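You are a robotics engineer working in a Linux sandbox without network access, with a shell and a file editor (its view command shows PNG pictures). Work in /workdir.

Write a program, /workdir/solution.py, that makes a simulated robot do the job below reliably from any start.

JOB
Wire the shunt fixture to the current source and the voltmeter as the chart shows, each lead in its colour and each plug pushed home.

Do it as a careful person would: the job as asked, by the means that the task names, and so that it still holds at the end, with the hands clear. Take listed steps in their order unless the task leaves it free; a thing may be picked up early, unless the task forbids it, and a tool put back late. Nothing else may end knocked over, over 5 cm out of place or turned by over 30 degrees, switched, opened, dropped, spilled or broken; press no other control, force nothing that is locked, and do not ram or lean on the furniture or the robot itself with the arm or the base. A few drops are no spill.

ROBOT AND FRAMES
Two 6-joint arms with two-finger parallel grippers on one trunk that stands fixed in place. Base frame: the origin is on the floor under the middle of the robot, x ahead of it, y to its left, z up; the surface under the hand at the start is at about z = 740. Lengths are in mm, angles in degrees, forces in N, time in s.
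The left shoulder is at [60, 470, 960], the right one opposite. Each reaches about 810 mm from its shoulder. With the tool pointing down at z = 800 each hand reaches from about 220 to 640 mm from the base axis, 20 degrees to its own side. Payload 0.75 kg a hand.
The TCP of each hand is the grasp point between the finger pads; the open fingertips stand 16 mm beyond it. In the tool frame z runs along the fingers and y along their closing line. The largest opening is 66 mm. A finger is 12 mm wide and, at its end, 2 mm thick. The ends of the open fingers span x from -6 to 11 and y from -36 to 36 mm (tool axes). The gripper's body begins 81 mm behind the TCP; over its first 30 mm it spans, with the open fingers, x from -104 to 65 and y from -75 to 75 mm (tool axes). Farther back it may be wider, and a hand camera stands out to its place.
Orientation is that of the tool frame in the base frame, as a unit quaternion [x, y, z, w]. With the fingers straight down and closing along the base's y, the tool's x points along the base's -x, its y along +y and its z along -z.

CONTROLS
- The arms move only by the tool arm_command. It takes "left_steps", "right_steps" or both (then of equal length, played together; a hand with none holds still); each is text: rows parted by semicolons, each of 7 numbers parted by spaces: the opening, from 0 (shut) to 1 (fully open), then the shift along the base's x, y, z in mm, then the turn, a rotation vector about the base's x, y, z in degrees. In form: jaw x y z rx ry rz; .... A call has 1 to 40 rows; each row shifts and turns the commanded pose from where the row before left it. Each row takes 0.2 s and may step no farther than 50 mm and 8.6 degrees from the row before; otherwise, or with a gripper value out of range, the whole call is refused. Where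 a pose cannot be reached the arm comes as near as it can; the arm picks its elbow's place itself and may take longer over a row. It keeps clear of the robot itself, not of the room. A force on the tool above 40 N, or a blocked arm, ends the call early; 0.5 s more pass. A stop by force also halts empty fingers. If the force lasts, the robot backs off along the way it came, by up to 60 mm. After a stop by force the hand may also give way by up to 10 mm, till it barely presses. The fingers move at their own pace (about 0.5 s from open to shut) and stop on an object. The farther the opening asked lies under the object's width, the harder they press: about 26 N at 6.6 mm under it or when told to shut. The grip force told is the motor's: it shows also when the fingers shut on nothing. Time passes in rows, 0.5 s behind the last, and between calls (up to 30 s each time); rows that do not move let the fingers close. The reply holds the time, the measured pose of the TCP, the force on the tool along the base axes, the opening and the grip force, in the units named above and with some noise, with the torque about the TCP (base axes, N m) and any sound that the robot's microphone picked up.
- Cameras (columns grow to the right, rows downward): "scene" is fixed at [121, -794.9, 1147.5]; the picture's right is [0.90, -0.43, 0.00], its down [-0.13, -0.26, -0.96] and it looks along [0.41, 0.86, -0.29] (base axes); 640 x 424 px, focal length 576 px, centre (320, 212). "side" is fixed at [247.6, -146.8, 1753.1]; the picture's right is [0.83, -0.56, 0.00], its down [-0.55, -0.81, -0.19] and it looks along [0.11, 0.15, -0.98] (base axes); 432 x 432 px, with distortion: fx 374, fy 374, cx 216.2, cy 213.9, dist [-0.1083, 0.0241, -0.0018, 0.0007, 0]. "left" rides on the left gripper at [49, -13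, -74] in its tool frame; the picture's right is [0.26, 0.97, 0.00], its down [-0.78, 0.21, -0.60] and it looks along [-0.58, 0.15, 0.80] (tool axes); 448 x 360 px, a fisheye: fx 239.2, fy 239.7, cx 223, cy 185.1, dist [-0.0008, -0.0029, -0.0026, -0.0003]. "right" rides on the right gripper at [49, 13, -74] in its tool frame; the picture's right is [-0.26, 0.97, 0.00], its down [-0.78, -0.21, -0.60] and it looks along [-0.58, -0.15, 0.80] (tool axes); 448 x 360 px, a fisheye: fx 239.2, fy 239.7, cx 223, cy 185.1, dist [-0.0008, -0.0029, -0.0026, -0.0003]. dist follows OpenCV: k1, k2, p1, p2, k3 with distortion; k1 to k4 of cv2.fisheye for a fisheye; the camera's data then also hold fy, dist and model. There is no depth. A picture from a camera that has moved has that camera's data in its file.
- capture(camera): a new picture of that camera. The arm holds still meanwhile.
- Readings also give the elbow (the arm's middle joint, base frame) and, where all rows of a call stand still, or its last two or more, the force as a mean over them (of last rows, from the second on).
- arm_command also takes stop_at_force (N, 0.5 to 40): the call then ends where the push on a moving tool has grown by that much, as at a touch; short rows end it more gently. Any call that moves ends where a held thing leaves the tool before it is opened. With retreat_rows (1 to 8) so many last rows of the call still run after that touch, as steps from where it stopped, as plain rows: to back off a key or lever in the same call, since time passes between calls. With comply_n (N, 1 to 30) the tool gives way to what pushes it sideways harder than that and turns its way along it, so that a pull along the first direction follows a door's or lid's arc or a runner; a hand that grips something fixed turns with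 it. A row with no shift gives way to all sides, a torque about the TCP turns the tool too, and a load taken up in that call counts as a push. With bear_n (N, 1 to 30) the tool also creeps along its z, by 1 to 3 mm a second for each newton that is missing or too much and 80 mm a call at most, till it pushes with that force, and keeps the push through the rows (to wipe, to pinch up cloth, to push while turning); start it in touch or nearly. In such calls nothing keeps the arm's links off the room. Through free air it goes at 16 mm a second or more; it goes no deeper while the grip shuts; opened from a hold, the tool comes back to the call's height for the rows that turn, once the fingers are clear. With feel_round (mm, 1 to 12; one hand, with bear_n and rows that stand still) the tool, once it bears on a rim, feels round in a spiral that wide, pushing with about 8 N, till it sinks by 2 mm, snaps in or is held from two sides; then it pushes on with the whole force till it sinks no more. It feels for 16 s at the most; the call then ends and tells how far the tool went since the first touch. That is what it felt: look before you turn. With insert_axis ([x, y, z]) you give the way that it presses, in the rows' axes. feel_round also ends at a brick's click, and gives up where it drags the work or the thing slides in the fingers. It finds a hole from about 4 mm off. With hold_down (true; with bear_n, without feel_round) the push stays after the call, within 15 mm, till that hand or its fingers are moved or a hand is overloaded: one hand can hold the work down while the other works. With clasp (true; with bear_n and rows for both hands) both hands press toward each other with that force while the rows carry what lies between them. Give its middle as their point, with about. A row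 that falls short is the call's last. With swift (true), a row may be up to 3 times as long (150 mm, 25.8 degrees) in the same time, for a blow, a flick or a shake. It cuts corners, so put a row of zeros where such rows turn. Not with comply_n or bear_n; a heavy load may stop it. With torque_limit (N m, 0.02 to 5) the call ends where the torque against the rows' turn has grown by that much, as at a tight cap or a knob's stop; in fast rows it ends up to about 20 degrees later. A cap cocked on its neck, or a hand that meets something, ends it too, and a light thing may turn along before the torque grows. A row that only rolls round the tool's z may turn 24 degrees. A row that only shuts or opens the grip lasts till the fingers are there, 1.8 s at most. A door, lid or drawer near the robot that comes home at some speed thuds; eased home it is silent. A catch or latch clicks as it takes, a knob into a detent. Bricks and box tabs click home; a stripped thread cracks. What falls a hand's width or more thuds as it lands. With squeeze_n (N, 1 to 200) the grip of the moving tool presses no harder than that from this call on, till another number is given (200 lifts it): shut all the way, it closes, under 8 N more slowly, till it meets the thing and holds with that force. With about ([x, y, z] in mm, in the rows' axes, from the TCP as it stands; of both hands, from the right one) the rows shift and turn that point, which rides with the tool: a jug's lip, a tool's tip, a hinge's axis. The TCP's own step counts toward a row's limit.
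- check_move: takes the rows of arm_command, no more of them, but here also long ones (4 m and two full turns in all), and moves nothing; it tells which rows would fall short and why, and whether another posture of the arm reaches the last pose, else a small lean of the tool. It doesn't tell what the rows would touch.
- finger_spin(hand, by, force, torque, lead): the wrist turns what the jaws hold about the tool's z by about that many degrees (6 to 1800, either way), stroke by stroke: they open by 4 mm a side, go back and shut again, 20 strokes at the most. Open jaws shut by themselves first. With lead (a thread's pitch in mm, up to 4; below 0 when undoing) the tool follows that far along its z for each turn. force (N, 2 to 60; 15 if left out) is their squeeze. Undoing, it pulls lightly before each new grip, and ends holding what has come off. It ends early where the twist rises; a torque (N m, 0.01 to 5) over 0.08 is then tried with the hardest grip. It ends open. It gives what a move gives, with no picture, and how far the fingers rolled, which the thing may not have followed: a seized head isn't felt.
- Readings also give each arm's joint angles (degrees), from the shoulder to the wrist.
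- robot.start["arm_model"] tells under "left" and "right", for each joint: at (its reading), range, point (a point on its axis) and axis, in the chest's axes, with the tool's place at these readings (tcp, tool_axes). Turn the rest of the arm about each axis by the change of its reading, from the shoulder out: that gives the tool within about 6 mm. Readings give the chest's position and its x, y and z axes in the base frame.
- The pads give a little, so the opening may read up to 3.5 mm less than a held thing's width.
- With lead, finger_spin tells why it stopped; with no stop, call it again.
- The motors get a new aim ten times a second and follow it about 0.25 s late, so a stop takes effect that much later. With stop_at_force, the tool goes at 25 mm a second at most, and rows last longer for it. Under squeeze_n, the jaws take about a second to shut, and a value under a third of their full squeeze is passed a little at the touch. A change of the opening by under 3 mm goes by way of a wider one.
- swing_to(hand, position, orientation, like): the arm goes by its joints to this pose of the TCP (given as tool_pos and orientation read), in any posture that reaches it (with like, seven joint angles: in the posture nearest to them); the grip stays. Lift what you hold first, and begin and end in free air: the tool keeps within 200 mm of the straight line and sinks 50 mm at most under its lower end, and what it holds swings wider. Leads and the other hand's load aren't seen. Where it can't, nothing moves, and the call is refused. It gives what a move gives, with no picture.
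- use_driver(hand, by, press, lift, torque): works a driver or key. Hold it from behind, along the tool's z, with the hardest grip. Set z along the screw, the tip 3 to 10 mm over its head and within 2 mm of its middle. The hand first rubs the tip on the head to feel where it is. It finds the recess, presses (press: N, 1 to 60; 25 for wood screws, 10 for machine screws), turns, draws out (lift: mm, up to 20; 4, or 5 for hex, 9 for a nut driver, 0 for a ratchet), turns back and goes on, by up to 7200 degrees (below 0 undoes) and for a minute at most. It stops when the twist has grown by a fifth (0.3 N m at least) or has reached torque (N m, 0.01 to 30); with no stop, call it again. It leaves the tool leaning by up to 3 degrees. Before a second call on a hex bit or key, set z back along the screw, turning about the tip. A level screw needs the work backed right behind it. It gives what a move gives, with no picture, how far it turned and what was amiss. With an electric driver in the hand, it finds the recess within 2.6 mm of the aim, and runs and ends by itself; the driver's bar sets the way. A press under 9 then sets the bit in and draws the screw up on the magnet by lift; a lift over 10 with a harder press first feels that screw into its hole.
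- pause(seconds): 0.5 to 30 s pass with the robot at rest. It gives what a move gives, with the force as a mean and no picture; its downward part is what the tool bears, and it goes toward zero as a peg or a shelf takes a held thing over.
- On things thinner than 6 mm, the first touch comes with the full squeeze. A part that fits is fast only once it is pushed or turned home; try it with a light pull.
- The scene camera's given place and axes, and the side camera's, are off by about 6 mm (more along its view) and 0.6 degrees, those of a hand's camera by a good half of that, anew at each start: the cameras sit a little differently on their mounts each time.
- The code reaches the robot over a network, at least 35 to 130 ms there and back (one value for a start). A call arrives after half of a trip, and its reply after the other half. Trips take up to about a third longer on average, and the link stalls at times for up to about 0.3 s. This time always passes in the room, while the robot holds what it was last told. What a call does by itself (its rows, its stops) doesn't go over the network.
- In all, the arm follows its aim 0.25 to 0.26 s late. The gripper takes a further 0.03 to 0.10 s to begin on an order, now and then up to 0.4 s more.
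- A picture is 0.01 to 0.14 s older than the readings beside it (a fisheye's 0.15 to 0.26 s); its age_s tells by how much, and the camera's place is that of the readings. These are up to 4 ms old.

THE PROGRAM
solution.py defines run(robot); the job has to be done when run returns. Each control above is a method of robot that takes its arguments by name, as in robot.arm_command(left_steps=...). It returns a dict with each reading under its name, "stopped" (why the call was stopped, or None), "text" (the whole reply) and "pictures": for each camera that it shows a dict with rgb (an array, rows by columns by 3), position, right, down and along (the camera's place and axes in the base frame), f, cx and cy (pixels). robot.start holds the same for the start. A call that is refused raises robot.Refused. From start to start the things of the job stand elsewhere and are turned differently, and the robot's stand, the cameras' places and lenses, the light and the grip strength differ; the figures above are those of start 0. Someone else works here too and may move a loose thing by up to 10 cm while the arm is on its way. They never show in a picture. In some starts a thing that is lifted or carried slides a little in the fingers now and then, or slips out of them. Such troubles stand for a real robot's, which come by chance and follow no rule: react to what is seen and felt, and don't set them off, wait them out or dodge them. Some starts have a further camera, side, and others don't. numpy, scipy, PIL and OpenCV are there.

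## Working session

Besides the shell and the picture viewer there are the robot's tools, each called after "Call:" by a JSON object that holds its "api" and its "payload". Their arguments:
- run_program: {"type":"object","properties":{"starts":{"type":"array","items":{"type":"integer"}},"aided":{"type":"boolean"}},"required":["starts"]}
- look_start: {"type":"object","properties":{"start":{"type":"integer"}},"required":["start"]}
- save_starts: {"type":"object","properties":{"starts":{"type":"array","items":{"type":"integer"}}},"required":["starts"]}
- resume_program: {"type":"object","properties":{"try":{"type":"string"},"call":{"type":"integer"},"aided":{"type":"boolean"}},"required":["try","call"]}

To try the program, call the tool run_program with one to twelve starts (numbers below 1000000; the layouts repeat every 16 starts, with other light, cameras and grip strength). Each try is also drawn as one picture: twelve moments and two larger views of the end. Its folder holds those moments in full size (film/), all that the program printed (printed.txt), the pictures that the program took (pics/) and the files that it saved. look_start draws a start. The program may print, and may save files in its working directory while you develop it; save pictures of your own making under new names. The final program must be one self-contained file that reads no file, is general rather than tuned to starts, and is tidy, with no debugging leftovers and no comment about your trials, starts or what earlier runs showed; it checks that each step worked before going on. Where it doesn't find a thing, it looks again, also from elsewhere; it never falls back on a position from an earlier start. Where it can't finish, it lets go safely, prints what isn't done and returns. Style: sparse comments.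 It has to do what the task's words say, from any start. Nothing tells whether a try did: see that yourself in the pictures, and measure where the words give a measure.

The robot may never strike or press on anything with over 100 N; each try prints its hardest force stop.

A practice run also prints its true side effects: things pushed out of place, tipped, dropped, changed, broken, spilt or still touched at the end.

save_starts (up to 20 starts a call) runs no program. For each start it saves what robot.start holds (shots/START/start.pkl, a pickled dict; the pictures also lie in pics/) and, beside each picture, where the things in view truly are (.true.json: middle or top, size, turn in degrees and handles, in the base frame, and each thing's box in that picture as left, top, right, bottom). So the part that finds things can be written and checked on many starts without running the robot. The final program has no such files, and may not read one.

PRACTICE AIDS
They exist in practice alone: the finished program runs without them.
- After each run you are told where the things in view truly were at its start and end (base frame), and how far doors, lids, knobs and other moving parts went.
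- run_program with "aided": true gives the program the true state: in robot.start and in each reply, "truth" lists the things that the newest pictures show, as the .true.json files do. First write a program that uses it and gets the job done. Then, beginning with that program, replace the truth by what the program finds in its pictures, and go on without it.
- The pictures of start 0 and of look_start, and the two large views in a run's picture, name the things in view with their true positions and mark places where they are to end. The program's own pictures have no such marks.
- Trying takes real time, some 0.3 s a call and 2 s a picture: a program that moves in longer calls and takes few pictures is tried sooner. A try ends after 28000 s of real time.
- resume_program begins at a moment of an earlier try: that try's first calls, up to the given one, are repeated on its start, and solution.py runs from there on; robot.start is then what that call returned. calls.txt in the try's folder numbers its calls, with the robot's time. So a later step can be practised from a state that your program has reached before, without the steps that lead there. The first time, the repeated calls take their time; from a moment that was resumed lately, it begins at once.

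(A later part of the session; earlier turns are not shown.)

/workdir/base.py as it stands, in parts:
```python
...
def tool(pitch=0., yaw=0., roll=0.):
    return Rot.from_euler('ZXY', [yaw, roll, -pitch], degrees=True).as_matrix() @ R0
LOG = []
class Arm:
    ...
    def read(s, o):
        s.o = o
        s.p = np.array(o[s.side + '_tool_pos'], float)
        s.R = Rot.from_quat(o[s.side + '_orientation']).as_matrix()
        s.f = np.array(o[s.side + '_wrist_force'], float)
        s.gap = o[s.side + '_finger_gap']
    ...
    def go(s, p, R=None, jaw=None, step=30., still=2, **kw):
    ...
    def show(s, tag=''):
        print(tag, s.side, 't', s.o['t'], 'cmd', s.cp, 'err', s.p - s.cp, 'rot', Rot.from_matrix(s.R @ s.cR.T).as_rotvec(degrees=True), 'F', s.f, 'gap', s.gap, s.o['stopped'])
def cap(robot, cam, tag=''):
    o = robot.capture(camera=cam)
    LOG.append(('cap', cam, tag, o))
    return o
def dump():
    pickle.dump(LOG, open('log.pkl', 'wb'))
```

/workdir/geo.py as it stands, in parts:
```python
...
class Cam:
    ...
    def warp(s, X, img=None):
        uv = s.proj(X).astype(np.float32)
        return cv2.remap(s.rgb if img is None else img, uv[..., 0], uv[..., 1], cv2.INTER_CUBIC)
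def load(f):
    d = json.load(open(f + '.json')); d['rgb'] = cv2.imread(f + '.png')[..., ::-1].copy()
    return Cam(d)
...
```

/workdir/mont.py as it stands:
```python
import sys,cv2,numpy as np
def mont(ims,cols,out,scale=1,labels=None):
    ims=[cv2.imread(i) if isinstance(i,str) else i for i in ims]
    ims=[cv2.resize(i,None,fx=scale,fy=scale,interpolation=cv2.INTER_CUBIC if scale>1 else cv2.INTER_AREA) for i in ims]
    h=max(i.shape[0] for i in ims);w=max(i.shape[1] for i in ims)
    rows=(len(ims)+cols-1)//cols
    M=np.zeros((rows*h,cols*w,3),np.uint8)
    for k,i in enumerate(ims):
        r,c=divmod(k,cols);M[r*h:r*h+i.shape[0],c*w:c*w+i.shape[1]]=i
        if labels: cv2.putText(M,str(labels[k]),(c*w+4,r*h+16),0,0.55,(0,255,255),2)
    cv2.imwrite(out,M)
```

```bash
cd /workdir; cat > kin.py <<'E'
import numpy as np
from scipy.spatial.transform import Rotation as Rot
class Kin:
    def __init__(s, start, side):
        m = start['arm_model'][side]; use = [0, 1, 3, 4, 5, 6]
        s.use = use
        A = np.array(start['chest axes'], float).T; c = np.array(start['chest position'], float)
        A = np.eye(3); c = np.array([0, 0, 960.])
        s.at = np.array(m['at'])[use]
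        s.pt = np.array(m['point'])[use] @ A.T + c
        s.ax = np.array(m['axis'])[use] @ A.T; s.ax /= np.linalg.norm(s.ax, axis=1)[:, None]
        s.tcp = A @ np.array(m['tcp']) + c
        s.T = Rot.from_matrix(A @ np.array(m['tool_axes']).T).as_matrix()
    def fk(s, q):
        R, t = np.eye(3), np.zeros(3); P, X = [], []
        for a, p, d in zip(s.ax, s.pt, np.radians(q - s.at)):
            P.append(R @ p + t); X.append(R @ a)
            Q = Rot.from_rotvec(a * d).as_matrix()
            t = t + R @ (p - Q @ p); R = R @ Q
        p = R @ s.tcp + t; X = np.array(X)
        J = np.vstack([np.cross(X, p - np.array(P)).T * np.pi / 180, X.T])
        return p, R @ s.T, J
    def ik(s, p, R, q):
        q = np.array(q, float)
        for _ in range(30):
            a, B, J = s.fk(q)
            e = np.r_[p - a, Rot.from_matrix(R @ B.T).as_rotvec(degrees=True)]
            d = np.linalg.solve(J, e); q += d * min(1, 20 / (np.abs(d).max() + 1e-9))
            if np.abs(d).max() < 1e-4: break
        return q
E
python3 - <<'E'
from geo import *
from kin import *
st=pickle.load(open('shots/0/start.pkl','rb'))
L=pickle.load(open('runs/002_start0/log.pkl','rb'))
S={}
for sd in ('left','right'):
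    S[sd]=[Kin(st,sd),np.array(st[sd+'_tool_pos']),Rot.from_quat(st[sd+'_orientation']).as_matrix(),np.array(st[sd+'_joint angles'])[[0,1,3,4,5,6]]]
for e in L:
    if e[0]!='cmd':continue
    sd=e[1];k,p,R,q0=S[sd]
    for r in e[2].split(';'):
        r=np.array(r.split(),float);p=p+r[1:4];R=Rot.from_rotvec(r[4:],degrees=True).as_matrix()@R
    o=e[4];q=np.array(o[sd+'_joint angles'])[k.use]
    pm,Rm=np.array(o[sd+'_tool_pos']),Rot.from_quat(o[sd+'_orientation']).as_matrix()
    qc=k.ik(p,R,q);qm=k.ik(pm,Rm,q);J=k.fk(q)[2]
    tau=J[:3].T@np.array(o[sd+'_mean force'])*180/np.pi/1000+J[3:].T@np.array(o[sd+'_torque'])
    print(sd[0],'q',q,'fk',k.fk(q)[0]-pm,'\n   dq',qm-q0,'e',qc-qm,'tau',tau)
    S[sd]=[k,p,R,qm]
E
```

```text
r q [ 38.4  -5.7 117.7   0.2  68.5  38.2] fk [-0.32 -0.1  -0.41] 
   dq [-13.55 -21.9   36.52   0.24 -15.06 -13.49] e [ 0.   -0.1   0.66 -0.2  -1.    0.19] tau [ 0.1  -0.02 -2.35 -0.06 -1.32 -0.03]
l q [53.6 25.1 88.6 -0.1 65.8 53.6] fk [0.32 0.16 0.19] 
   dq [  1.15   5.69  12.19  -0.02 -19.23   1.35] e [ 0.23  0.77 -0.06  0.15 -0.33  0.16] tau [ 0.16 -1.29 -0.99 -0.03 -0.02 -0.04]
l q [ 52.4  29.  104.8 -35.7  35.   79.8] fk [-0.16 -0.47  0.3 ] 
   dq [ -1.28   3.81  16.43 -35.81 -31.07  26.27] e [-0.13  1.09 -0.93  0.66  0.4  -0.48] tau [ 0.01 -1.32 -1.12 -0.1  -0.12  0.06]
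l q [ 48.1  33.5  99.  -33.1  34.7  73.2] fk [ 0.23  0.45 -0.03] 
   dq [-4.19  4.54 -5.99  2.79 -0.07 -6.63] e [-0.04  1.33 -1.73  0.16  0.46 -0.09] tau [-0.4  -0.19  2.    0.1   1.35 -0.05]
l q [ 48.1  33.7  98.7 -33.   34.7  73.2] fk [ 0.41 -0.07  0.22] 
   dq [-0.04  0.15 -0.15  0.06 -0.13 -0.06] e [ 0.    1.18 -1.58  0.1   0.58 -0.03] tau [-0.37 -0.11  1.98  0.12  1.27 -0.06]
l q [43.7 37.  88.8 -8.8 46.9 49.3] fk [ 0.1   0.12 -0.06] 
   dq [ -4.41   3.32 -10.01  24.25  12.27 -23.93] e [-0.03  1.15 -1.85 -0.42  1.12  0.12] tau [-0.13  0.19  2.33 -0.06  1.37 -0.08]
l q [ 51.   35.1 103.2 -56.8  31.9  97.3] fk [-0.05  0.28 -0.  ] 
   dq [  7.27  -1.89  14.39 -47.92 -15.08  47.98] e [ 0.18 -0.56 -0.65  0.23  0.49  0.13] tau [ 0.71  1.13 -1.89 -0.15 -1.19  0.09]
l q [ 57.1  51.3  64.4 -26.4  53.   71. ] fk [0.36 0.42 0.14] 
   dq [  6.13  16.23 -38.85  30.46  21.18 -26.41] e [ 0.14  1.05 -2.12  0.35  1.17 -0.37] tau [-0.56  0.29  2.54  0.12  1.85 -0.04]
l q [ 61.4  49.9  68.3 -27.3  53.2  75.3] fk [ 0.3   0.14 -0.16] 
   dq [ 4.3  -1.45  3.96 -0.98  0.22  4.33] e [ 0.03 -0.98 -1.24  0.26  1.43  0.21] tau [ 0.76  0.55 -2.99 -0.05 -2.73  0.1 ]
l q [ 39.    2.1 108.8   0.3  69.4  38.8] fk [ 0.15 -0.44  0.06] 
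   dq [-22.49 -47.8   40.56  27.6   16.2  -36.42] e [ 0.23 -0.36  0.61 -0.31 -0.61  0.34] tau [ 0.09 -0.03 -2.43 -0.05 -1.8  -0.03]
r q [ 50.2  26.9 109.6 -36.3  32.4  79.3] fk [-0.23 -0.34 -0.31] 
   dq [ 11.84  32.59  -8.06 -36.5  -36.17  41.12] e [ 0.3   1.12 -1.55 -0.45  0.61  0.46] tau [-0.61 -0.13  1.94  0.21  1.28  0.06]
r q [ 45.2  32.9 100.6 -32.7  32.4  70.5] fk [-0.21  0.45  0.32] 
   dq [-5.01  6.05 -8.91  3.37  0.   -8.56] e [ 0.23  0.87 -1.32 -0.3   0.9   0.56] tau [-0.37  0.12  2.22  0.15  1.07 -0.05]
r q [ 56.5  52.5  62.1 -25.5  53.7  69.1] fk [-0.06  0.38  0.27] 
   dq [ 11.28  19.5  -38.35   7.4   21.16  -1.52] e [-0.06  1.19 -2.56  0.09  1.45 -0.19] tau [-0.77  0.65  2.84  0.13  2.06 -0.04]
```

```bash
cd /workdir; python3 -c "
from mont import *
g=lambda i:((i/255.)**0.6*255).astype(np.uint8)
a=g(cv2.imread('runs/002_start0/pics/027_right.png')[::-1,::-1].copy())
b=g(cv2.imread('runs/002_start0/pics/013_left.png')[::-1,::-1].copy())
mont([a[60:330,60:420],b[60:330,60:420]],1,'v/a.png',scale=3)
a=g(cv2.imread('runs/002_start0/pics/021_scene.png'))[60:330,150:450]
b=g(cv2.imread('shots/6/pics/000_scene.png'))[0:200,180:400]
mont([a,b],2,'v/b.png',scale=3)
"
```

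```text
(no output)
```

View /workdir/v/a.png

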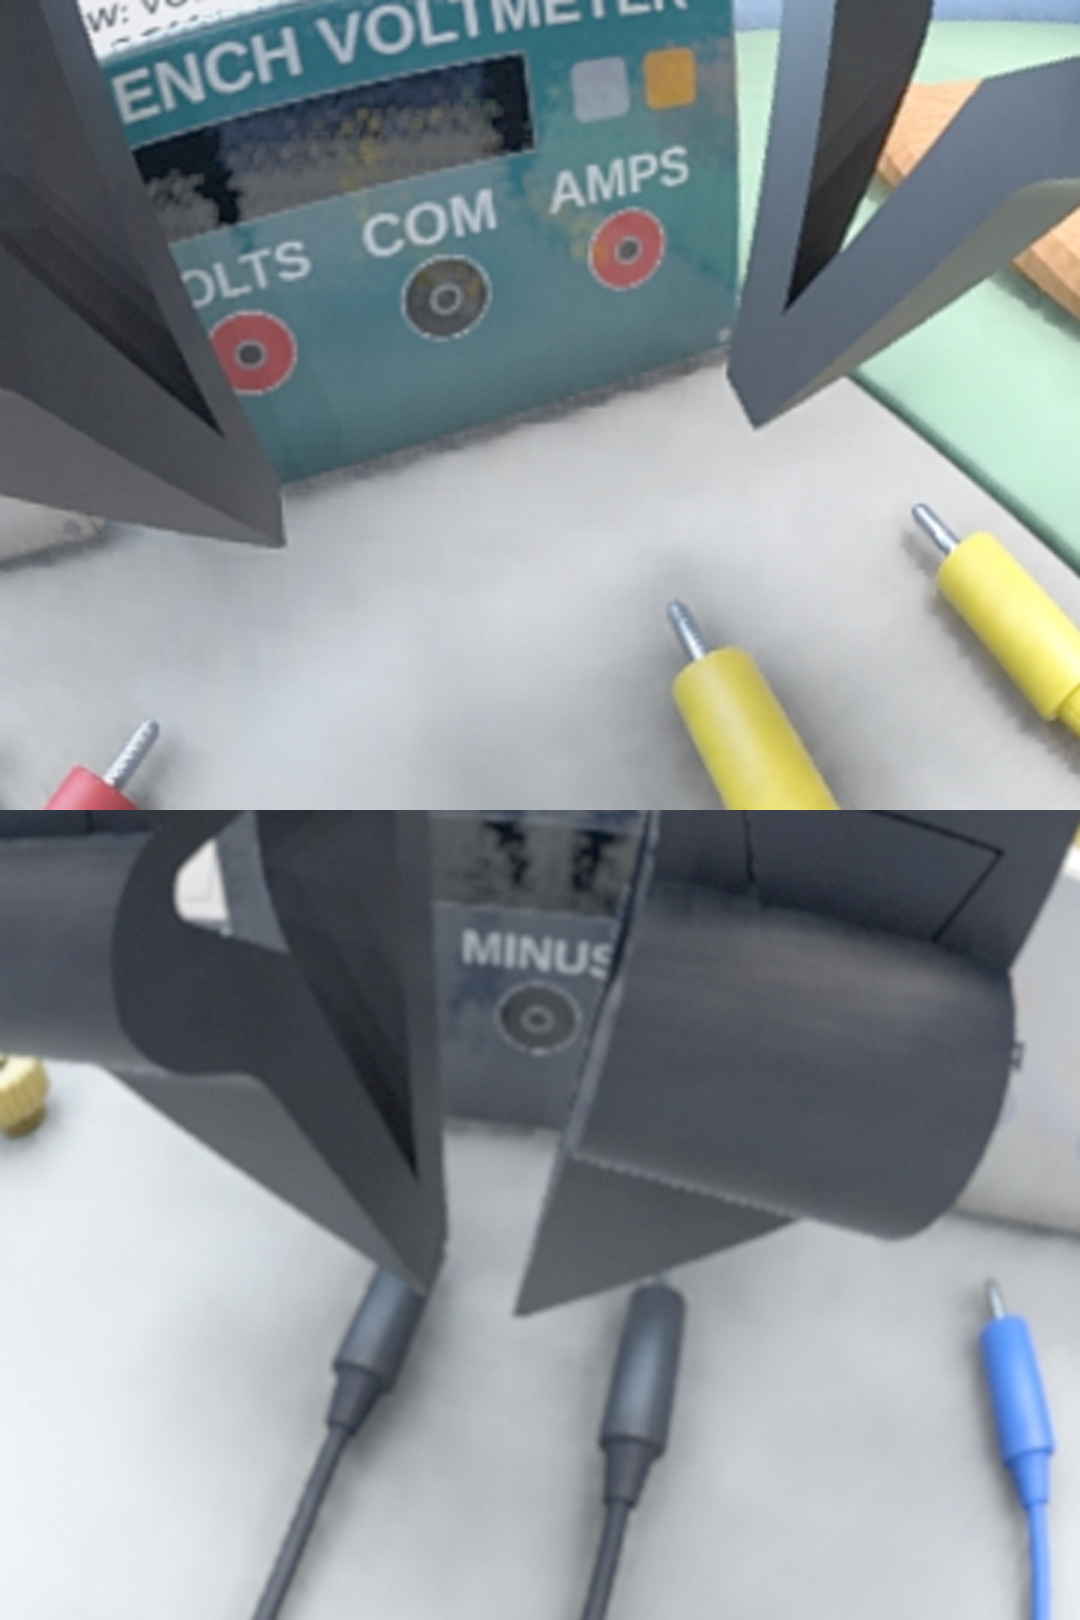

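View /workdir/v/b.png

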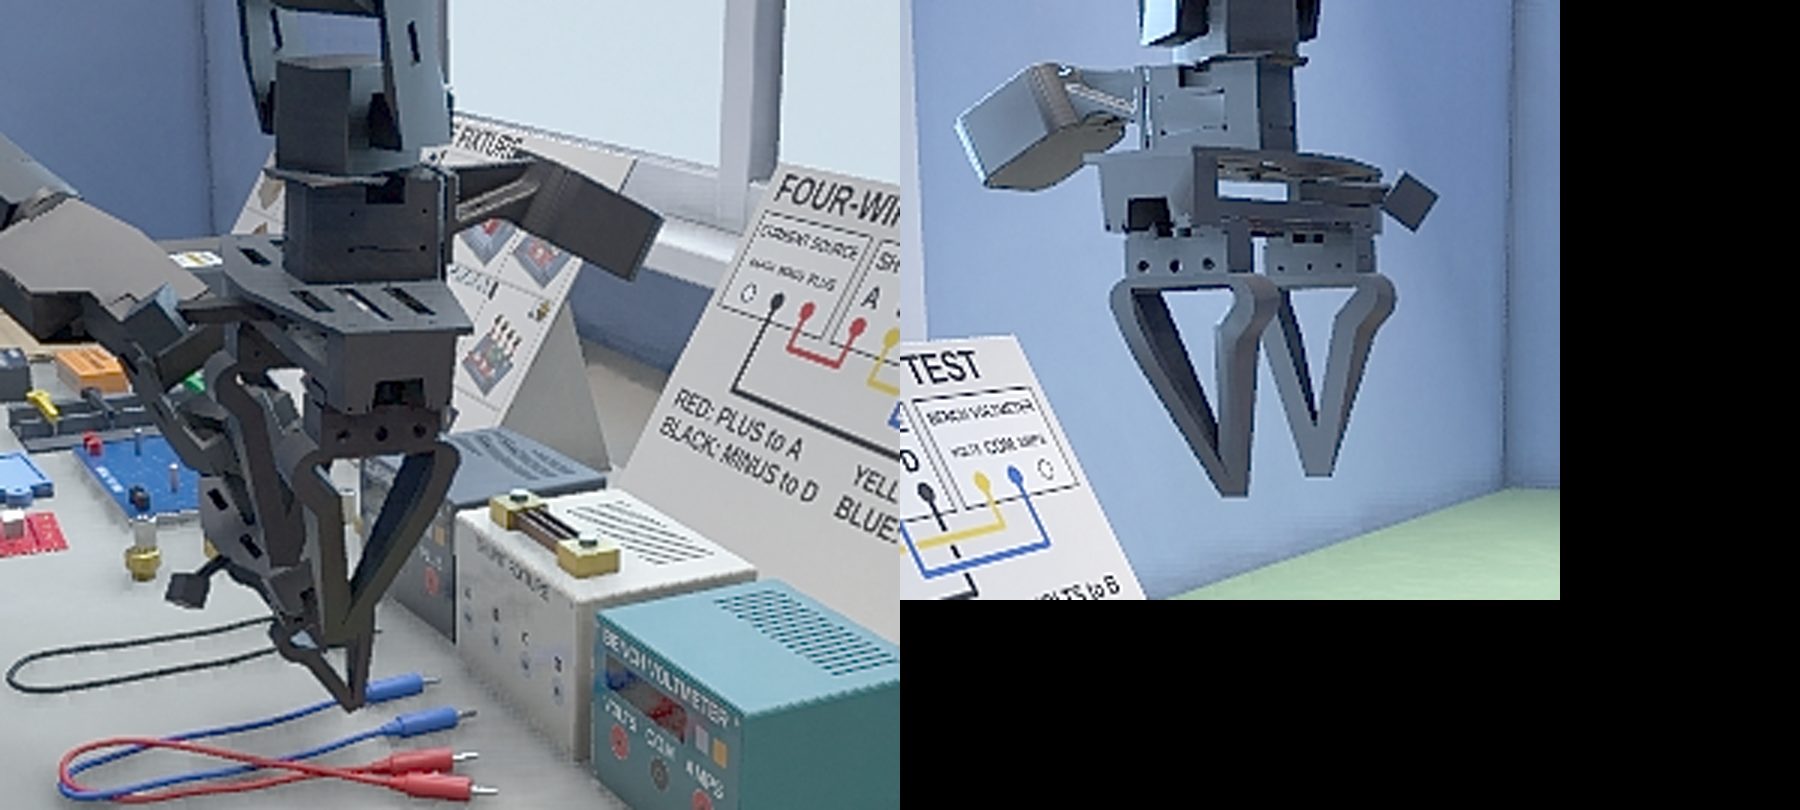

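```bash
cd /workdir; cat > e2.py <<'E'
import sys; sys.path.insert(0, '/workdir')
from base import *
def run(robot):
    L, Rr = Arm(robot, 'left'), Arm(robot, 'right')
    LOG.append(('start', robot.start))
    try:
        Rr.go([300, -280, 950], tool(0, 0))
        for A, ys, sg in ((L, (165, 5), 1), (Rr, (-180, -25), -1)):
            A.go([360, ys[0], 900], tool(10, 0)); cap(robot, A.side)
            for y in ys:
                A.go([360, y, 830], tool(22, 0)); cap(robot, A.side)
                A.go([410, y, 805], tool(22, 0), still=3); cap(robot, A.side)
                A.go([410, y + 30 * sg, 805], tool(22, -20 * sg), still=3); cap(robot, A.side)
                A.go([410, y - 40 * sg, 805], tool(22, 20 * sg), still=3); cap(robot, A.side)
                p = np.array([440., y, 795]); A.go(p, tool(22, 0), still=3); cap(robot, A.side)
            for ax in (2, 1, 0):
                for k, d in enumerate([3] * 8 + [-3] * 10 + [2] * 3):
                    p[ax] += d * (1 if ax else -1); A.go(p)
                    if k % 3 == 1: cap(robot, A.side)
            for k in range(4):
                o = robot.pause(seconds=2); A.read(o); A.show('pause')
            A.go([400, p[1], 860]); A.go([300, 280 * sg, 950], tool(0, 0))
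    finally:
        dump()
E
cp e2.py solution.py
```

```text
(no output)
```

Call:
{"api": "run_program", "payload": {"starts": [0,3], "aided": true}}

```text
start 0: the program ran to its end; ended at 226 s after 225 calls; force stops 0; side effects: none; picture: runs/003_start0/film.png
truly, at the start (base frame, mm): red patch lead middle [325.0, -21.0, 747.0]; red banana plug middle [426.0, -59.0, 747.0], turned 75.0 degrees; red banana plug middle [423.0, -87.0, 746.0], turned 54.0 degrees; black patch lead middle [329.0, 148.0, 743.0]; black banana plug middle [446.0, 165.0, 746.0], turned -94.0 degrees; black banana plug middle [443.0, 117.0, 746.0], turned -94.0 degrees; yellow patch lead middle [295.0, -201.0, 743.0]; yellow banana plug middle [412.0, -185.0, 746.0], turned -94.0 degrees; yellow banana plug middle [408.0, -233.0, 746.0], turned -94.0 degrees; blue patch lead middle [332.0, 6.0, 744.0]; blue banana plug middle [448.0, 34.0, 746.0], turned -88.0 degrees; blue banana plug middle [447.0, -14.0, 746.0], turned -91.0 degrees; brass thumb nut middle [365.0, 287.0, 750.0], turned -90.0 degrees; current source middle [554.0, 153.0, 787.0], turned -86.0 degrees; brass thumb nut middle [420.0, 287.0, 750.0], turned -90.0 degrees; bench voltmeter middle [554.0, -170.0, 787.0], turned -89.0 degrees
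truly, at the end (base frame, mm): red patch lead middle [325.0, -21.0, 747.0]; red banana plug middle [426.0, -59.0, 747.0], turned 75.0 degrees; red banana plug middle [423.0, -87.0, 746.0], turned 54.0 degrees; black patch lead middle [329.0, 148.0, 743.0]; black banana plug middle [446.0, 165.0, 746.0], turned -94.0 degrees; black banana plug middle [443.0, 117.0, 746.0], turned -94.0 degrees; yellow patch lead middle [295.0, -201.0, 743.0]; yellow banana plug middle [412.0, -185.0, 746.0], turned -94.0 degrees; yellow banana plug middle [408.0, -233.0, 746.0], turned -94.0 degrees; blue patch lead middle [332.0, 6.0, 744.0]; blue banana plug middle [448.0, 34.0, 746.0], turned -88.0 degrees; blue banana plug middle [447.0, -14.0, 746.0], turned -91.0 degrees; brass thumb nut middle [365.0, 287.0, 750.0], turned -90.0 degrees; steel pillar middle [380.0, 340.0, 752.0], turned -90.0 degrees; brass thumb nut middle [420.0, 287.0, 750.0], turned -90.0 degrees; red test board middle [310.0, 410.0, 748.0], turned -94.0 degrees
 -15.6] rot [-1.17  0.91  0.01] F [ 8.1 13.4 -4.7] gap 66.2 None
 right t 194.0 cmd [419. -25. 795.] err [ -2.5  -6.  -14.6] rot [-1.17  0.8   0.01] F [ 7.1 12.5 -4. ] gap 66.2 None
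 right t 195.2 cmd [416. -25. 795.] err [ -2.8  -5.8 -15.4] rot [-1.19  0.8   0.12] F [ 8.9 12.8 -4.4] gap 66.2 None
 right t 196.4 cmd [419. -25. 795.] err [ -5.7  -5.7 -15. ] rot [-1.23  0.8   0.34] F [-0.4 -0.3 -2.9] gap 66.2 None
 right t 197.6 cmd [422. -25. 795.] err [ -5.7  -4.9 -12.2] rot [-1.01  0.57  0.39] F [-3.  -3.5 -3.2] gap 66.2 None
 right t 198.8 cmd [425. -25. 795.] err [-4.4 -3.4 -7.6] rot [-0.65  0.32  0.34] F [-4.  -5.8 -0.7] gap 66.2 None
 right t 200.0 cmd [428. -25. 795.] err [-4.6 -3.  -5. ] rot [-0.54  0.21  0.36] F [-4.5 -7.5 -0.3] gap 66.2 None
 right t 201.2 cmd [431. -25. 795.] err [-4.2 -2.1 -2.2] rot [-0.31 -0.01  0.41] F [-6.9 -9.2  1.1] gap 66.2 None
 right t 202.4 cmd [434. -25. 795.] err [-3.8 -1.9 -0.7] rot [-0.07 -0.15  0.34] F [ -6.8 -10.3   2.3] gap 66.2 None
 right t 203.6 cmd [437. -25. 795.] err [-3.6 -1.4 -1.5] rot [-0.07 -0.15  0.34] F [ -8.2 -10.8   2.1] gap 66.2 None
 right t 204.8 cmd [440. -25. 795.] err [-3.8 -1.5 -0.4] rot [-0.07 -0.15  0.34] F [ -7.2 -10.4   2.1] gap 66.2 None
 right t 206.0 cmd [443. -25. 795.] err [-4.1 -1.8 -1. ] rot [-0.07 -0.15  0.34] F [ -6.4 -10.5   2.5] gap 66.2 None
 right t 207.3 cmd [446. -25. 795.] err [-4.4 -2.1 -1.6] rot [-0.07 -0.01  0.34] F [ -7.2 -10.4   1.5] gap 66.2 None
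 right t 208.5 cmd [444. -25. 795.] err [-2.3 -2.  -1.6] rot [-0.07 -0.01  0.34] F [-5.7 -6.9  1.8] gap 66.2 None
 right t 209.7 cmd [442. -25. 795.] err [-0.4 -2.  -1.7] rot [-0.04 -0.01  0.22] F [0.3 0.4 0.4] gap 66.2 None
 right t 210.9 cmd [440. -25. 795.] err [-0.2 -2.7 -3.4] rot [-0.27  0.1   0.18] F [ 3.6  6.3 -0.8] gap 66.2 None
pause right t 213.4 cmd [440. -25. 795.] err [-0.5 -2.9 -3.8] rot [-0.27  0.21  0.18] F [ 3.2  4.6 -0.2] gap 66.2 None
pause right t 216.0 cmd [440. -25. 795.] err [-0.7 -3.  -4. ] rot [-0.27  0.21  0.18] F [3.3 4.6 0. ] gap 66.2 None
pause right t 218.6 cmd [440. -25. 795.] err [-0.9 -3.1 -4.2] rot [-0.4   0.21  0.27] F [ 2.6  3.3 -0.6] gap 66.2 None
pause right t 221.1 cmd [440. -25. 795.] err [-1.1 -3.2 -4.3] rot [-0.4   0.21  0.27] F [2.3 2.6 0.2] gap 66.2 None
 right t 222.7 cmd [400. -25. 860.] err [  0.3  -0.9 -13.7] rot [-1.03  0.44  0.5 ] F [ 7.5 11.4 -4.1] gap 66.2 None
 right t 225.6 cmd [ 300. -280.  950.] err [1.7 2.2 2.2] rot [ 0.34  0.   -0.11] F [ 4.9  3.2 -0.8] gap 66.2 None

start 3: the program ran to its end; ended at 242 s after 225 calls; force stops 0; side effects: none; picture: runs/003_start3/film.png
truly, at the start (base frame, mm): red patch lead middle [294.0, -80.0, 743.0]; red banana plug middle [402.0, -34.0, 746.0], turned -79.0 degrees; red banana plug middle [412.0, -81.0, 746.0], turned -79.0 degrees; black patch lead middle [284.0, 187.0, 743.0]; black banana plug middle [401.0, 181.0, 746.0], turned -105.0 degrees; black banana plug middle [389.0, 134.0, 746.0], turned -105.0 degrees; yellow patch lead middle [328.0, -200.0, 743.0]; yellow banana plug middle [445.0, -184.0, 746.0], turned -94.0 degrees; yellow banana plug middle [441.0, -232.0, 746.0], turned -94.0 degrees; blue patch lead middle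 [290.0, 80.0, 743.0]; blue banana plug middle [406.0, 60.0, 746.0], turned -112.0 degrees; blue banana plug middle [388.0, 15.0, 746.0], turned -112.0 degrees; brass thumb nut middle [365.0, 287.0, 750.0], turned -90.0 degrees; brass thumb nut middle [420.0, 287.0, 750.0], turned -90.0 degrees; bench voltmeter middle [553.0, -165.0, 787.0], turned -90.0 degrees; steel pillar middle [380.0, 340.0, 752.0], turned -90.0 degrees
truly, at the end (base frame, mm): red patch lead middle [294.0, -80.0, 743.0]; red banana plug middle [402.0, -34.0, 746.0], turned -79.0 degrees; red banana plug middle [412.0, -81.0, 746.0], turned -79.0 degrees; black patch lead middle [284.0, 187.0, 743.0]; black banana plug middle [401.0, 181.0, 746.0], turned -105.0 degrees; black banana plug middle [389.0, 134.0, 746.0], turned -105.0 degrees; yellow patch lead middle [328.0, -200.0, 743.0]; yellow banana plug middle [445.0, -184.0, 746.0], turned -94.0 degrees; yellow banana plug middle [441.0, -232.0, 746.0], turned -94.0 degrees; blue patch lead middle [290.0, 80.0, 743.0]; blue banana plug middle [406.0, 60.0, 746.0], turned -112.0 degrees; blue banana plug middle [388.0, 15.0, 746.0], turned -112.0 degrees; brass thumb nut middle [365.0, 287.0, 750.0], turned -90.0 degrees; steel pillar middle [380.0, 340.0, 752.0], turned -90.0 degrees; brass thumb nut middle [420.0, 287.0, 750.0], turned -90.0 degrees; red test board middle [310.0, 410.0, 748.0], turned -94.0 degrees
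95.] err [ -4.2  -8.  -16.1] rot [-1.35  0.8   0.32] F [ 7.4 10.3 -5.1] gap 66.1 None
 right t 208.6 cmd [419. -25. 795.] err [ -4.3  -6.9 -15.5] rot [-1.26  0.8   0.46] F [ 7.5 11.  -4. ] gap 66.1 None
 right t 209.8 cmd [416. -25. 795.] err [ -3.9  -7.9 -15.6] rot [-1.35  0.8   0.32] F [ 6.6 10.3 -4.5] gap 66.1 None
 right t 211.2 cmd [419. -25. 795.] err [ -6.9  -7.8 -15.2] rot [-1.35  0.8   0.32] F [ 1.7  3.4 -4. ] gap 66.1 None
 right t 212.4 cmd [422. -25. 795.] err [ -6.   -6.3 -12.1] rot [-1.03  0.44  0.5 ] F [-0.7 -2.3 -2.7] gap 66.1 None
 right t 213.7 cmd [425. -25. 795.] err [-5.9 -5.  -9.1] rot [-0.69  0.32  0.57] F [-2.9 -3.8 -1.7] gap 66.1 None
 right t 215.0 cmd [428. -25. 795.] err [-5.6 -5.  -6.7] rot [-0.56  0.21  0.47] F [-4.5 -4.9 -0.3] gap 66.1 None
 right t 216.3 cmd [431. -25. 795.] err [-4.5 -4.3 -3.4] rot [-0.2  -0.04  0.43] F [-5.9 -8.1  1.2] gap 66.1 None
 right t 217.5 cmd [434. -25. 795.] err [-3.7 -3.6 -1. ] rot [ 0.03 -0.26  0.47] F [-6.4 -8.5  2.3] gap 66.1 None
 right t 218.9 cmd [437. -25. 795.] err [-4.1 -3.  -1.3] rot [ 0.03 -0.15  0.47] F [-6.1 -9.6  2. ] gap 66.1 None
 right t 220.2 cmd [440. -25. 795.] err [-4.8 -3.8 -1.4] rot [ 0.03 -0.15  0.47] F [-5.9 -8.   1.5] gap 66.1 None
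 right t 221.4 cmd [443. -25. 795.] err [-4.6 -3.3 -1.3] rot [-0.09 -0.15  0.45] F [-4.1 -6.3  1.6] gap 66.1 None
 right t 222.8 cmd [446. -25. 795.] err [-3.9 -3.8 -1.7] rot [-0.09 -0.15  0.45] F [-6.6 -8.6  1.2] gap 66.1 None
 right t 224.0 cmd [444. -25. 795.] err [-1.9 -3.9 -1.9] rot [-0.07 -0.01  0.34] F [1.7 2.2 1. ] gap 66.1 None
 right t 225.2 cmd [442. -25. 795.] err [-2.2 -4.4 -3.8] rot [-0.31  0.1   0.41] F [2.  3.2 0.6] gap 66.1 None
 right t 226.6 cmd [440. -25. 795.] err [-2.7 -5.  -6. ] rot [-0.42  0.32  0.38] F [4.4 5.  0. ] gap 66.1 None
pause right t 229.2 cmd [440. -25. 795.] err [-2.9 -5.1 -6.2] rot [-0.42  0.32  0.38] F [ 2.5  4.  -0.4] gap 66.1 None
pause right t 231.9 cmd [440. -25. 795.] err [-3.  -5.2 -6.4] rot [-0.43  0.44  0.38] F [ 2.3  3.3 -0.6] gap 66.1 None
pause right t 234.5 cmd [440. -25. 795.] err [-3.1 -5.2 -6.4] rot [-0.54  0.44  0.36] F [3.1 2.9 0. ] gap 66.1 None
pause right t 237.2 cmd [440. -25. 795.] err [-3.2 -5.2 -6.5] rot [-0.54  0.32  0.36] F [1.6 2.9 0. ] gap 66.1 None
 right t 238.8 cmd [400. -25. 860.] err [ -2.8  -3.7 -13.9] rot [-1.07  0.32  0.73] F [ 6.7 10.4 -4.6] gap 66.1 None
 right t 241.8 cmd [ 300. -280.  950.] err [-0.9 -0.5 -1. ] rot [0.   0.11 0.  ] F [ 4.5  3.1 -1.4] gap 66.1 None
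```

```bash
cd /workdir; cat > plot.py <<'E'
import cv2, numpy as np
COL=[(255,0,0),(0,0,255),(0,160,0),(200,0,200),(0,150,200),(0,0,0),(150,150,0)]
def plot(series,w=700,h=220,title='',xs=None,dots=False):
    im=np.full((h,w,3),255,np.uint8)
    lo=min(np.nanmin(s) for s in series);hi=max(np.nanmax(s) for s in series)+1e-6
    X=xs if xs is not None else [np.arange(len(s)) for s in series]
    x0=min(np.min(x) for x in X);x1=max(np.max(x) for x in X)+1e-6
    f=lambda x,y:(int(45+(x-x0)/(x1-x0)*(w-55)),int(h-15-(y-lo)/(hi-lo)*(h-30)))
    for y in np.linspace(lo,hi,5):
        cv2.line(im,f(x0,y),f(x1,y),(225,225,225));cv2.putText(im,'%.2f'%y,(0,f(0,y)[1]+4),0,.35,(0,0,0))
    if lo<0<hi: cv2.line(im,f(x0,0),f(x1,0),(150,150,150))
    for s,x,c in zip(series,X,COL*5):
        P=[f(a,b) for a,b in zip(x,s) if np.isfinite(b)]
        if not dots:
            for a,b in zip(P,P[1:]): cv2.line(im,a,b,c,1,cv2.LINE_AA)
        for a in P: cv2.circle(im,a,2,c,-1)
    cv2.putText(im,title+' x %.1f..%.1f'%(x0,x1),(50,11),0,.4,(0,0,0))
    return im
E
python3 - <<'E'
from geo import *
from kin import *
from plot import *
from mont import *
ims=[[],[]]
for j,(run,side) in enumerate([('003_start0','left'),('003_start3','right')]):
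    L=pickle.load(open(f'runs/{run}/log.pkl','rb'));st=L[0][1]
    k=Kin(st,side);p=np.array(st[side+'_tool_pos']);R=Rot.from_quat(st[side+'_orientation']).as_matrix()
    QC,QM,T=[],[],[]
    for e in L:
        if e[0]!='cmd' or e[1]!=side:continue
        sd=side
        for r in e[2].split(';'):
            r=np.array(r.split(),float);p=p+r[1:4];R=Rot.from_rotvec(r[4:],degrees=True).as_matrix()@R
        o=e[4];q=np.array(o[sd+'_joint angles'])[k.use]
        QC.append(k.ik(p,R,q));QM.append(q)
    QC,QM=np.array(QC)[11:-3],np.array(QM)[11:-3]
    for i in range(6): ims[j].append(plot([QC[:,i],QM[:,i]],title=f'{side} j{i} cmd blue, meas red'))
mont([ims[j][i] for i in range(6) for j in range(2)],2,'v/a.png')
E
```

```text
(no output)
```

View /workdir/v/a.png

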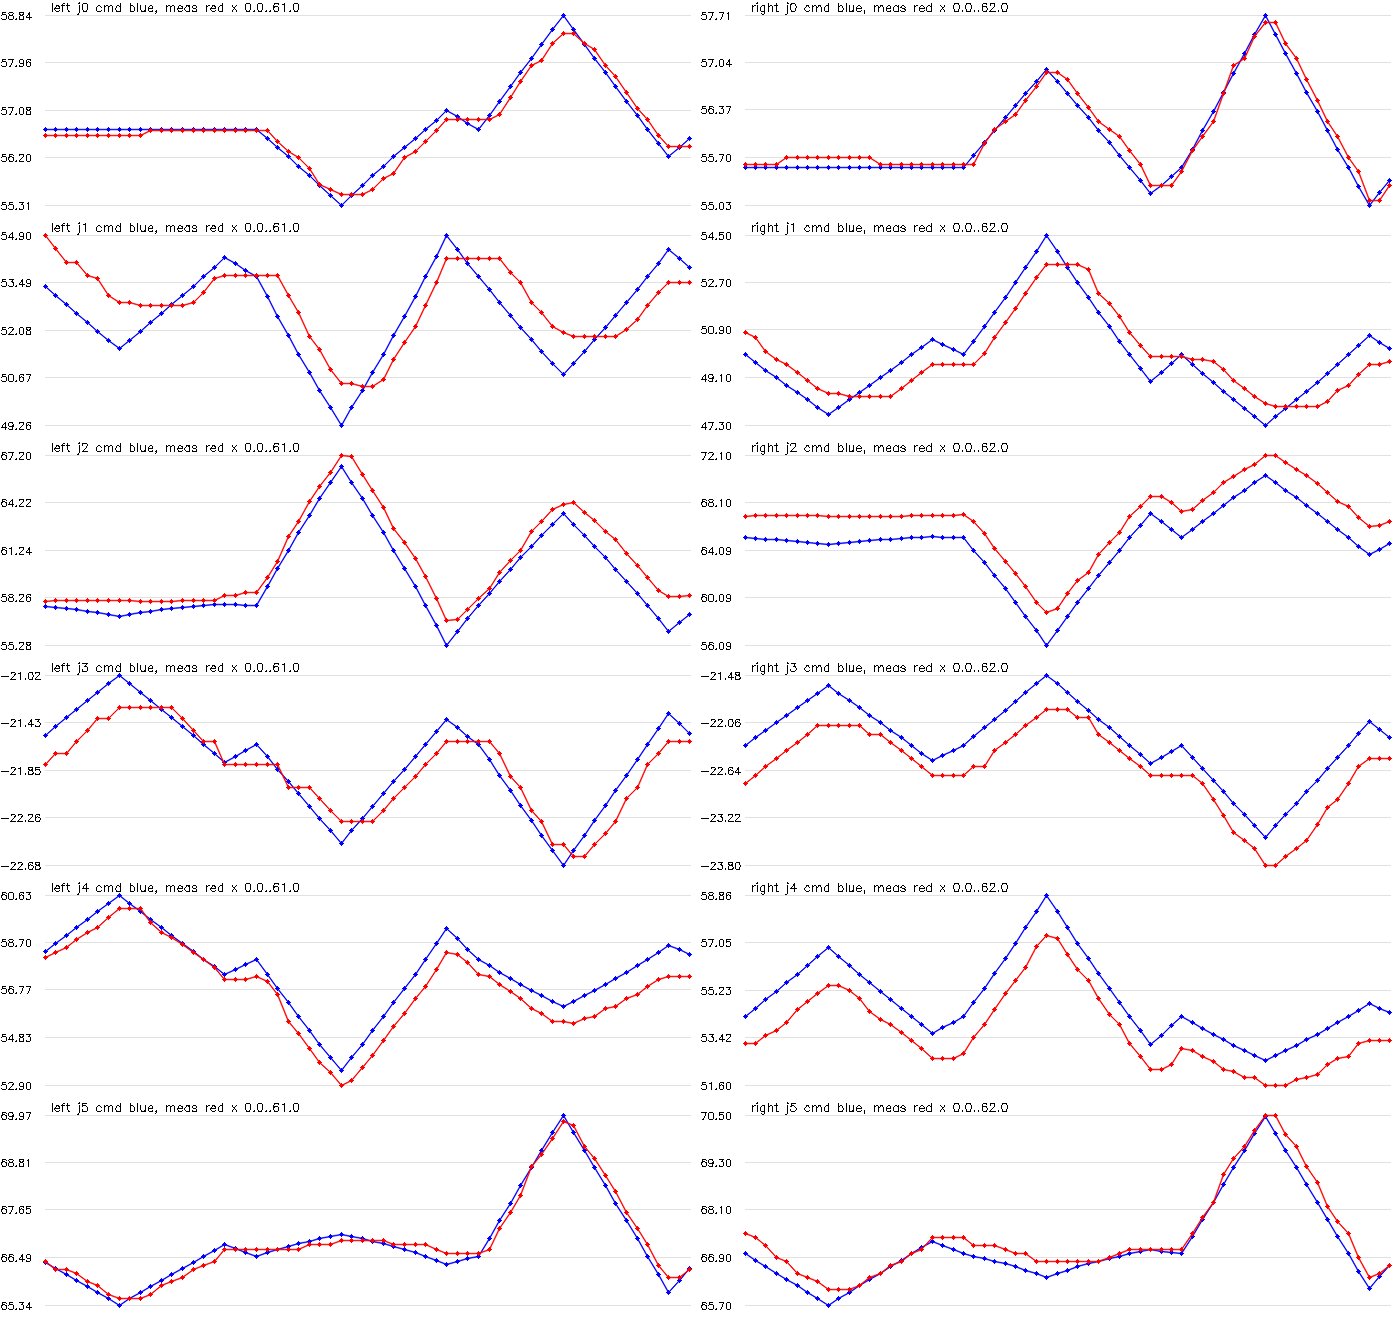

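```bash
cd /workdir; python3 -c "
from mont import *
import glob
fs=sorted(f for f in glob.glob('runs/003_start3/pics/*_left.png') if '000_' not in f)[:11]+sorted(f for f in glob.glob('runs/003_start3/pics/*_right.png') if '000_' not in f)[:9]
mont([cv2.imread(f)[::-1,::-1].copy() for f in fs],4,'v/a.png',scale=0.8,labels=[f[-13:] for f in fs])
"
```

```text
(no output)
```

View /workdir/v/a.png

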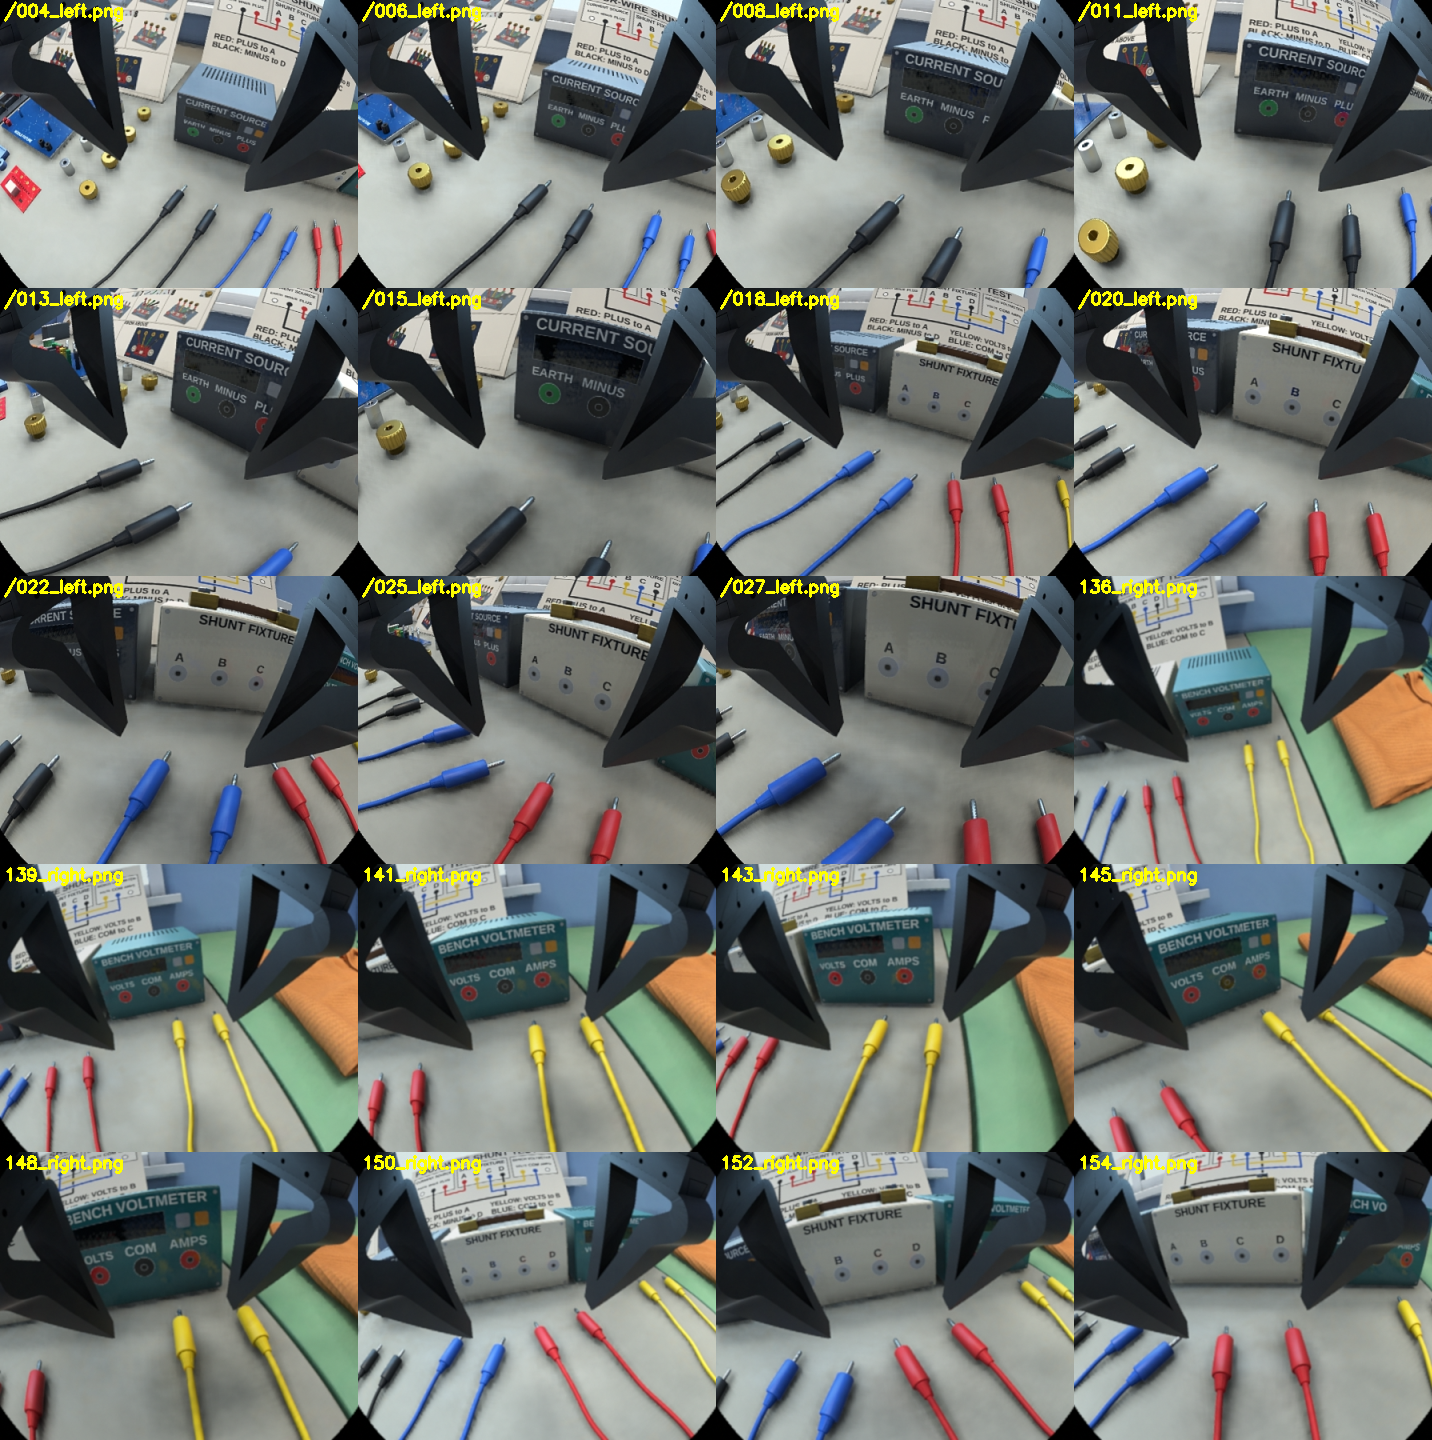

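```bash
cd /workdir; cat > fing.py <<'E'
from geo import *
from mont import *
def toolcam(st,side):
    d=dict(st['pictures'][side]);c=Cam(d)
    R=Rot.from_quat(st[side+'_orientation']).as_matrix();p=np.array(st[side+'_tool_pos'])
    c.p=R.T@(c.p-p);c.R=R.T@c.R
    return c
if __name__=='__main__':
    Z,X=np.mgrid[-80:25:0.25,-50:50:0.25]
    ims=[];PP={'left':[],'right':[]}
    for i in range(16):
        st=pickle.load(open(f'shots/{i}/start.pkl','rb'))
        for side in ('left','right'):
            c=toolcam(st,side);PP[side].append(np.r_[c.p,Rot.from_matrix(c.R).as_rotvec(degrees=True),c.f,c.c,c.k*100])
            if i<4:
              for s in (-1,1):
                im=c.warp(np.stack([X,X*0+33.1*s,Z],-1))[...,::-1].copy()
                im=((im/255.)**0.6*255).astype(np.uint8)
                for x in range(-40,50,20): cv2.line(im,((x+50)*4,0),((x+50)*4,420),(0,200,0))
                for z in range(-60,25,20): cv2.line(im,(0,(z+80)*4),(400,(z+80)*4),(0,200,0))
                ims.append(im)
    for s in PP: print(np.mean(PP[s],0),np.std(PP[s],0))
    mont(ims,4,'v/a.png',0.9)
E
python3 fing.py
```

```text
[ 48.92 -12.57 -73.8  -31.14 -23.93  72.41 239.2  239.7  223.   185.1   -0.08  -0.29  -0.26  -0.03] [0.83 0.7  0.17 0.06 0.05 0.06 0.   0.   0.   0.   0.   0.   0.   0.  ]
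[ 48.82  12.71 -74.97 -25.64 -33.38 100.8  239.2  239.7  223.   185.1   -0.08  -0.29  -0.26  -0.03] [0.53 0.52 0.21 0.07 0.06 0.07 0.   0.   0.   0.   0.   0.   0.   0.  ]
```

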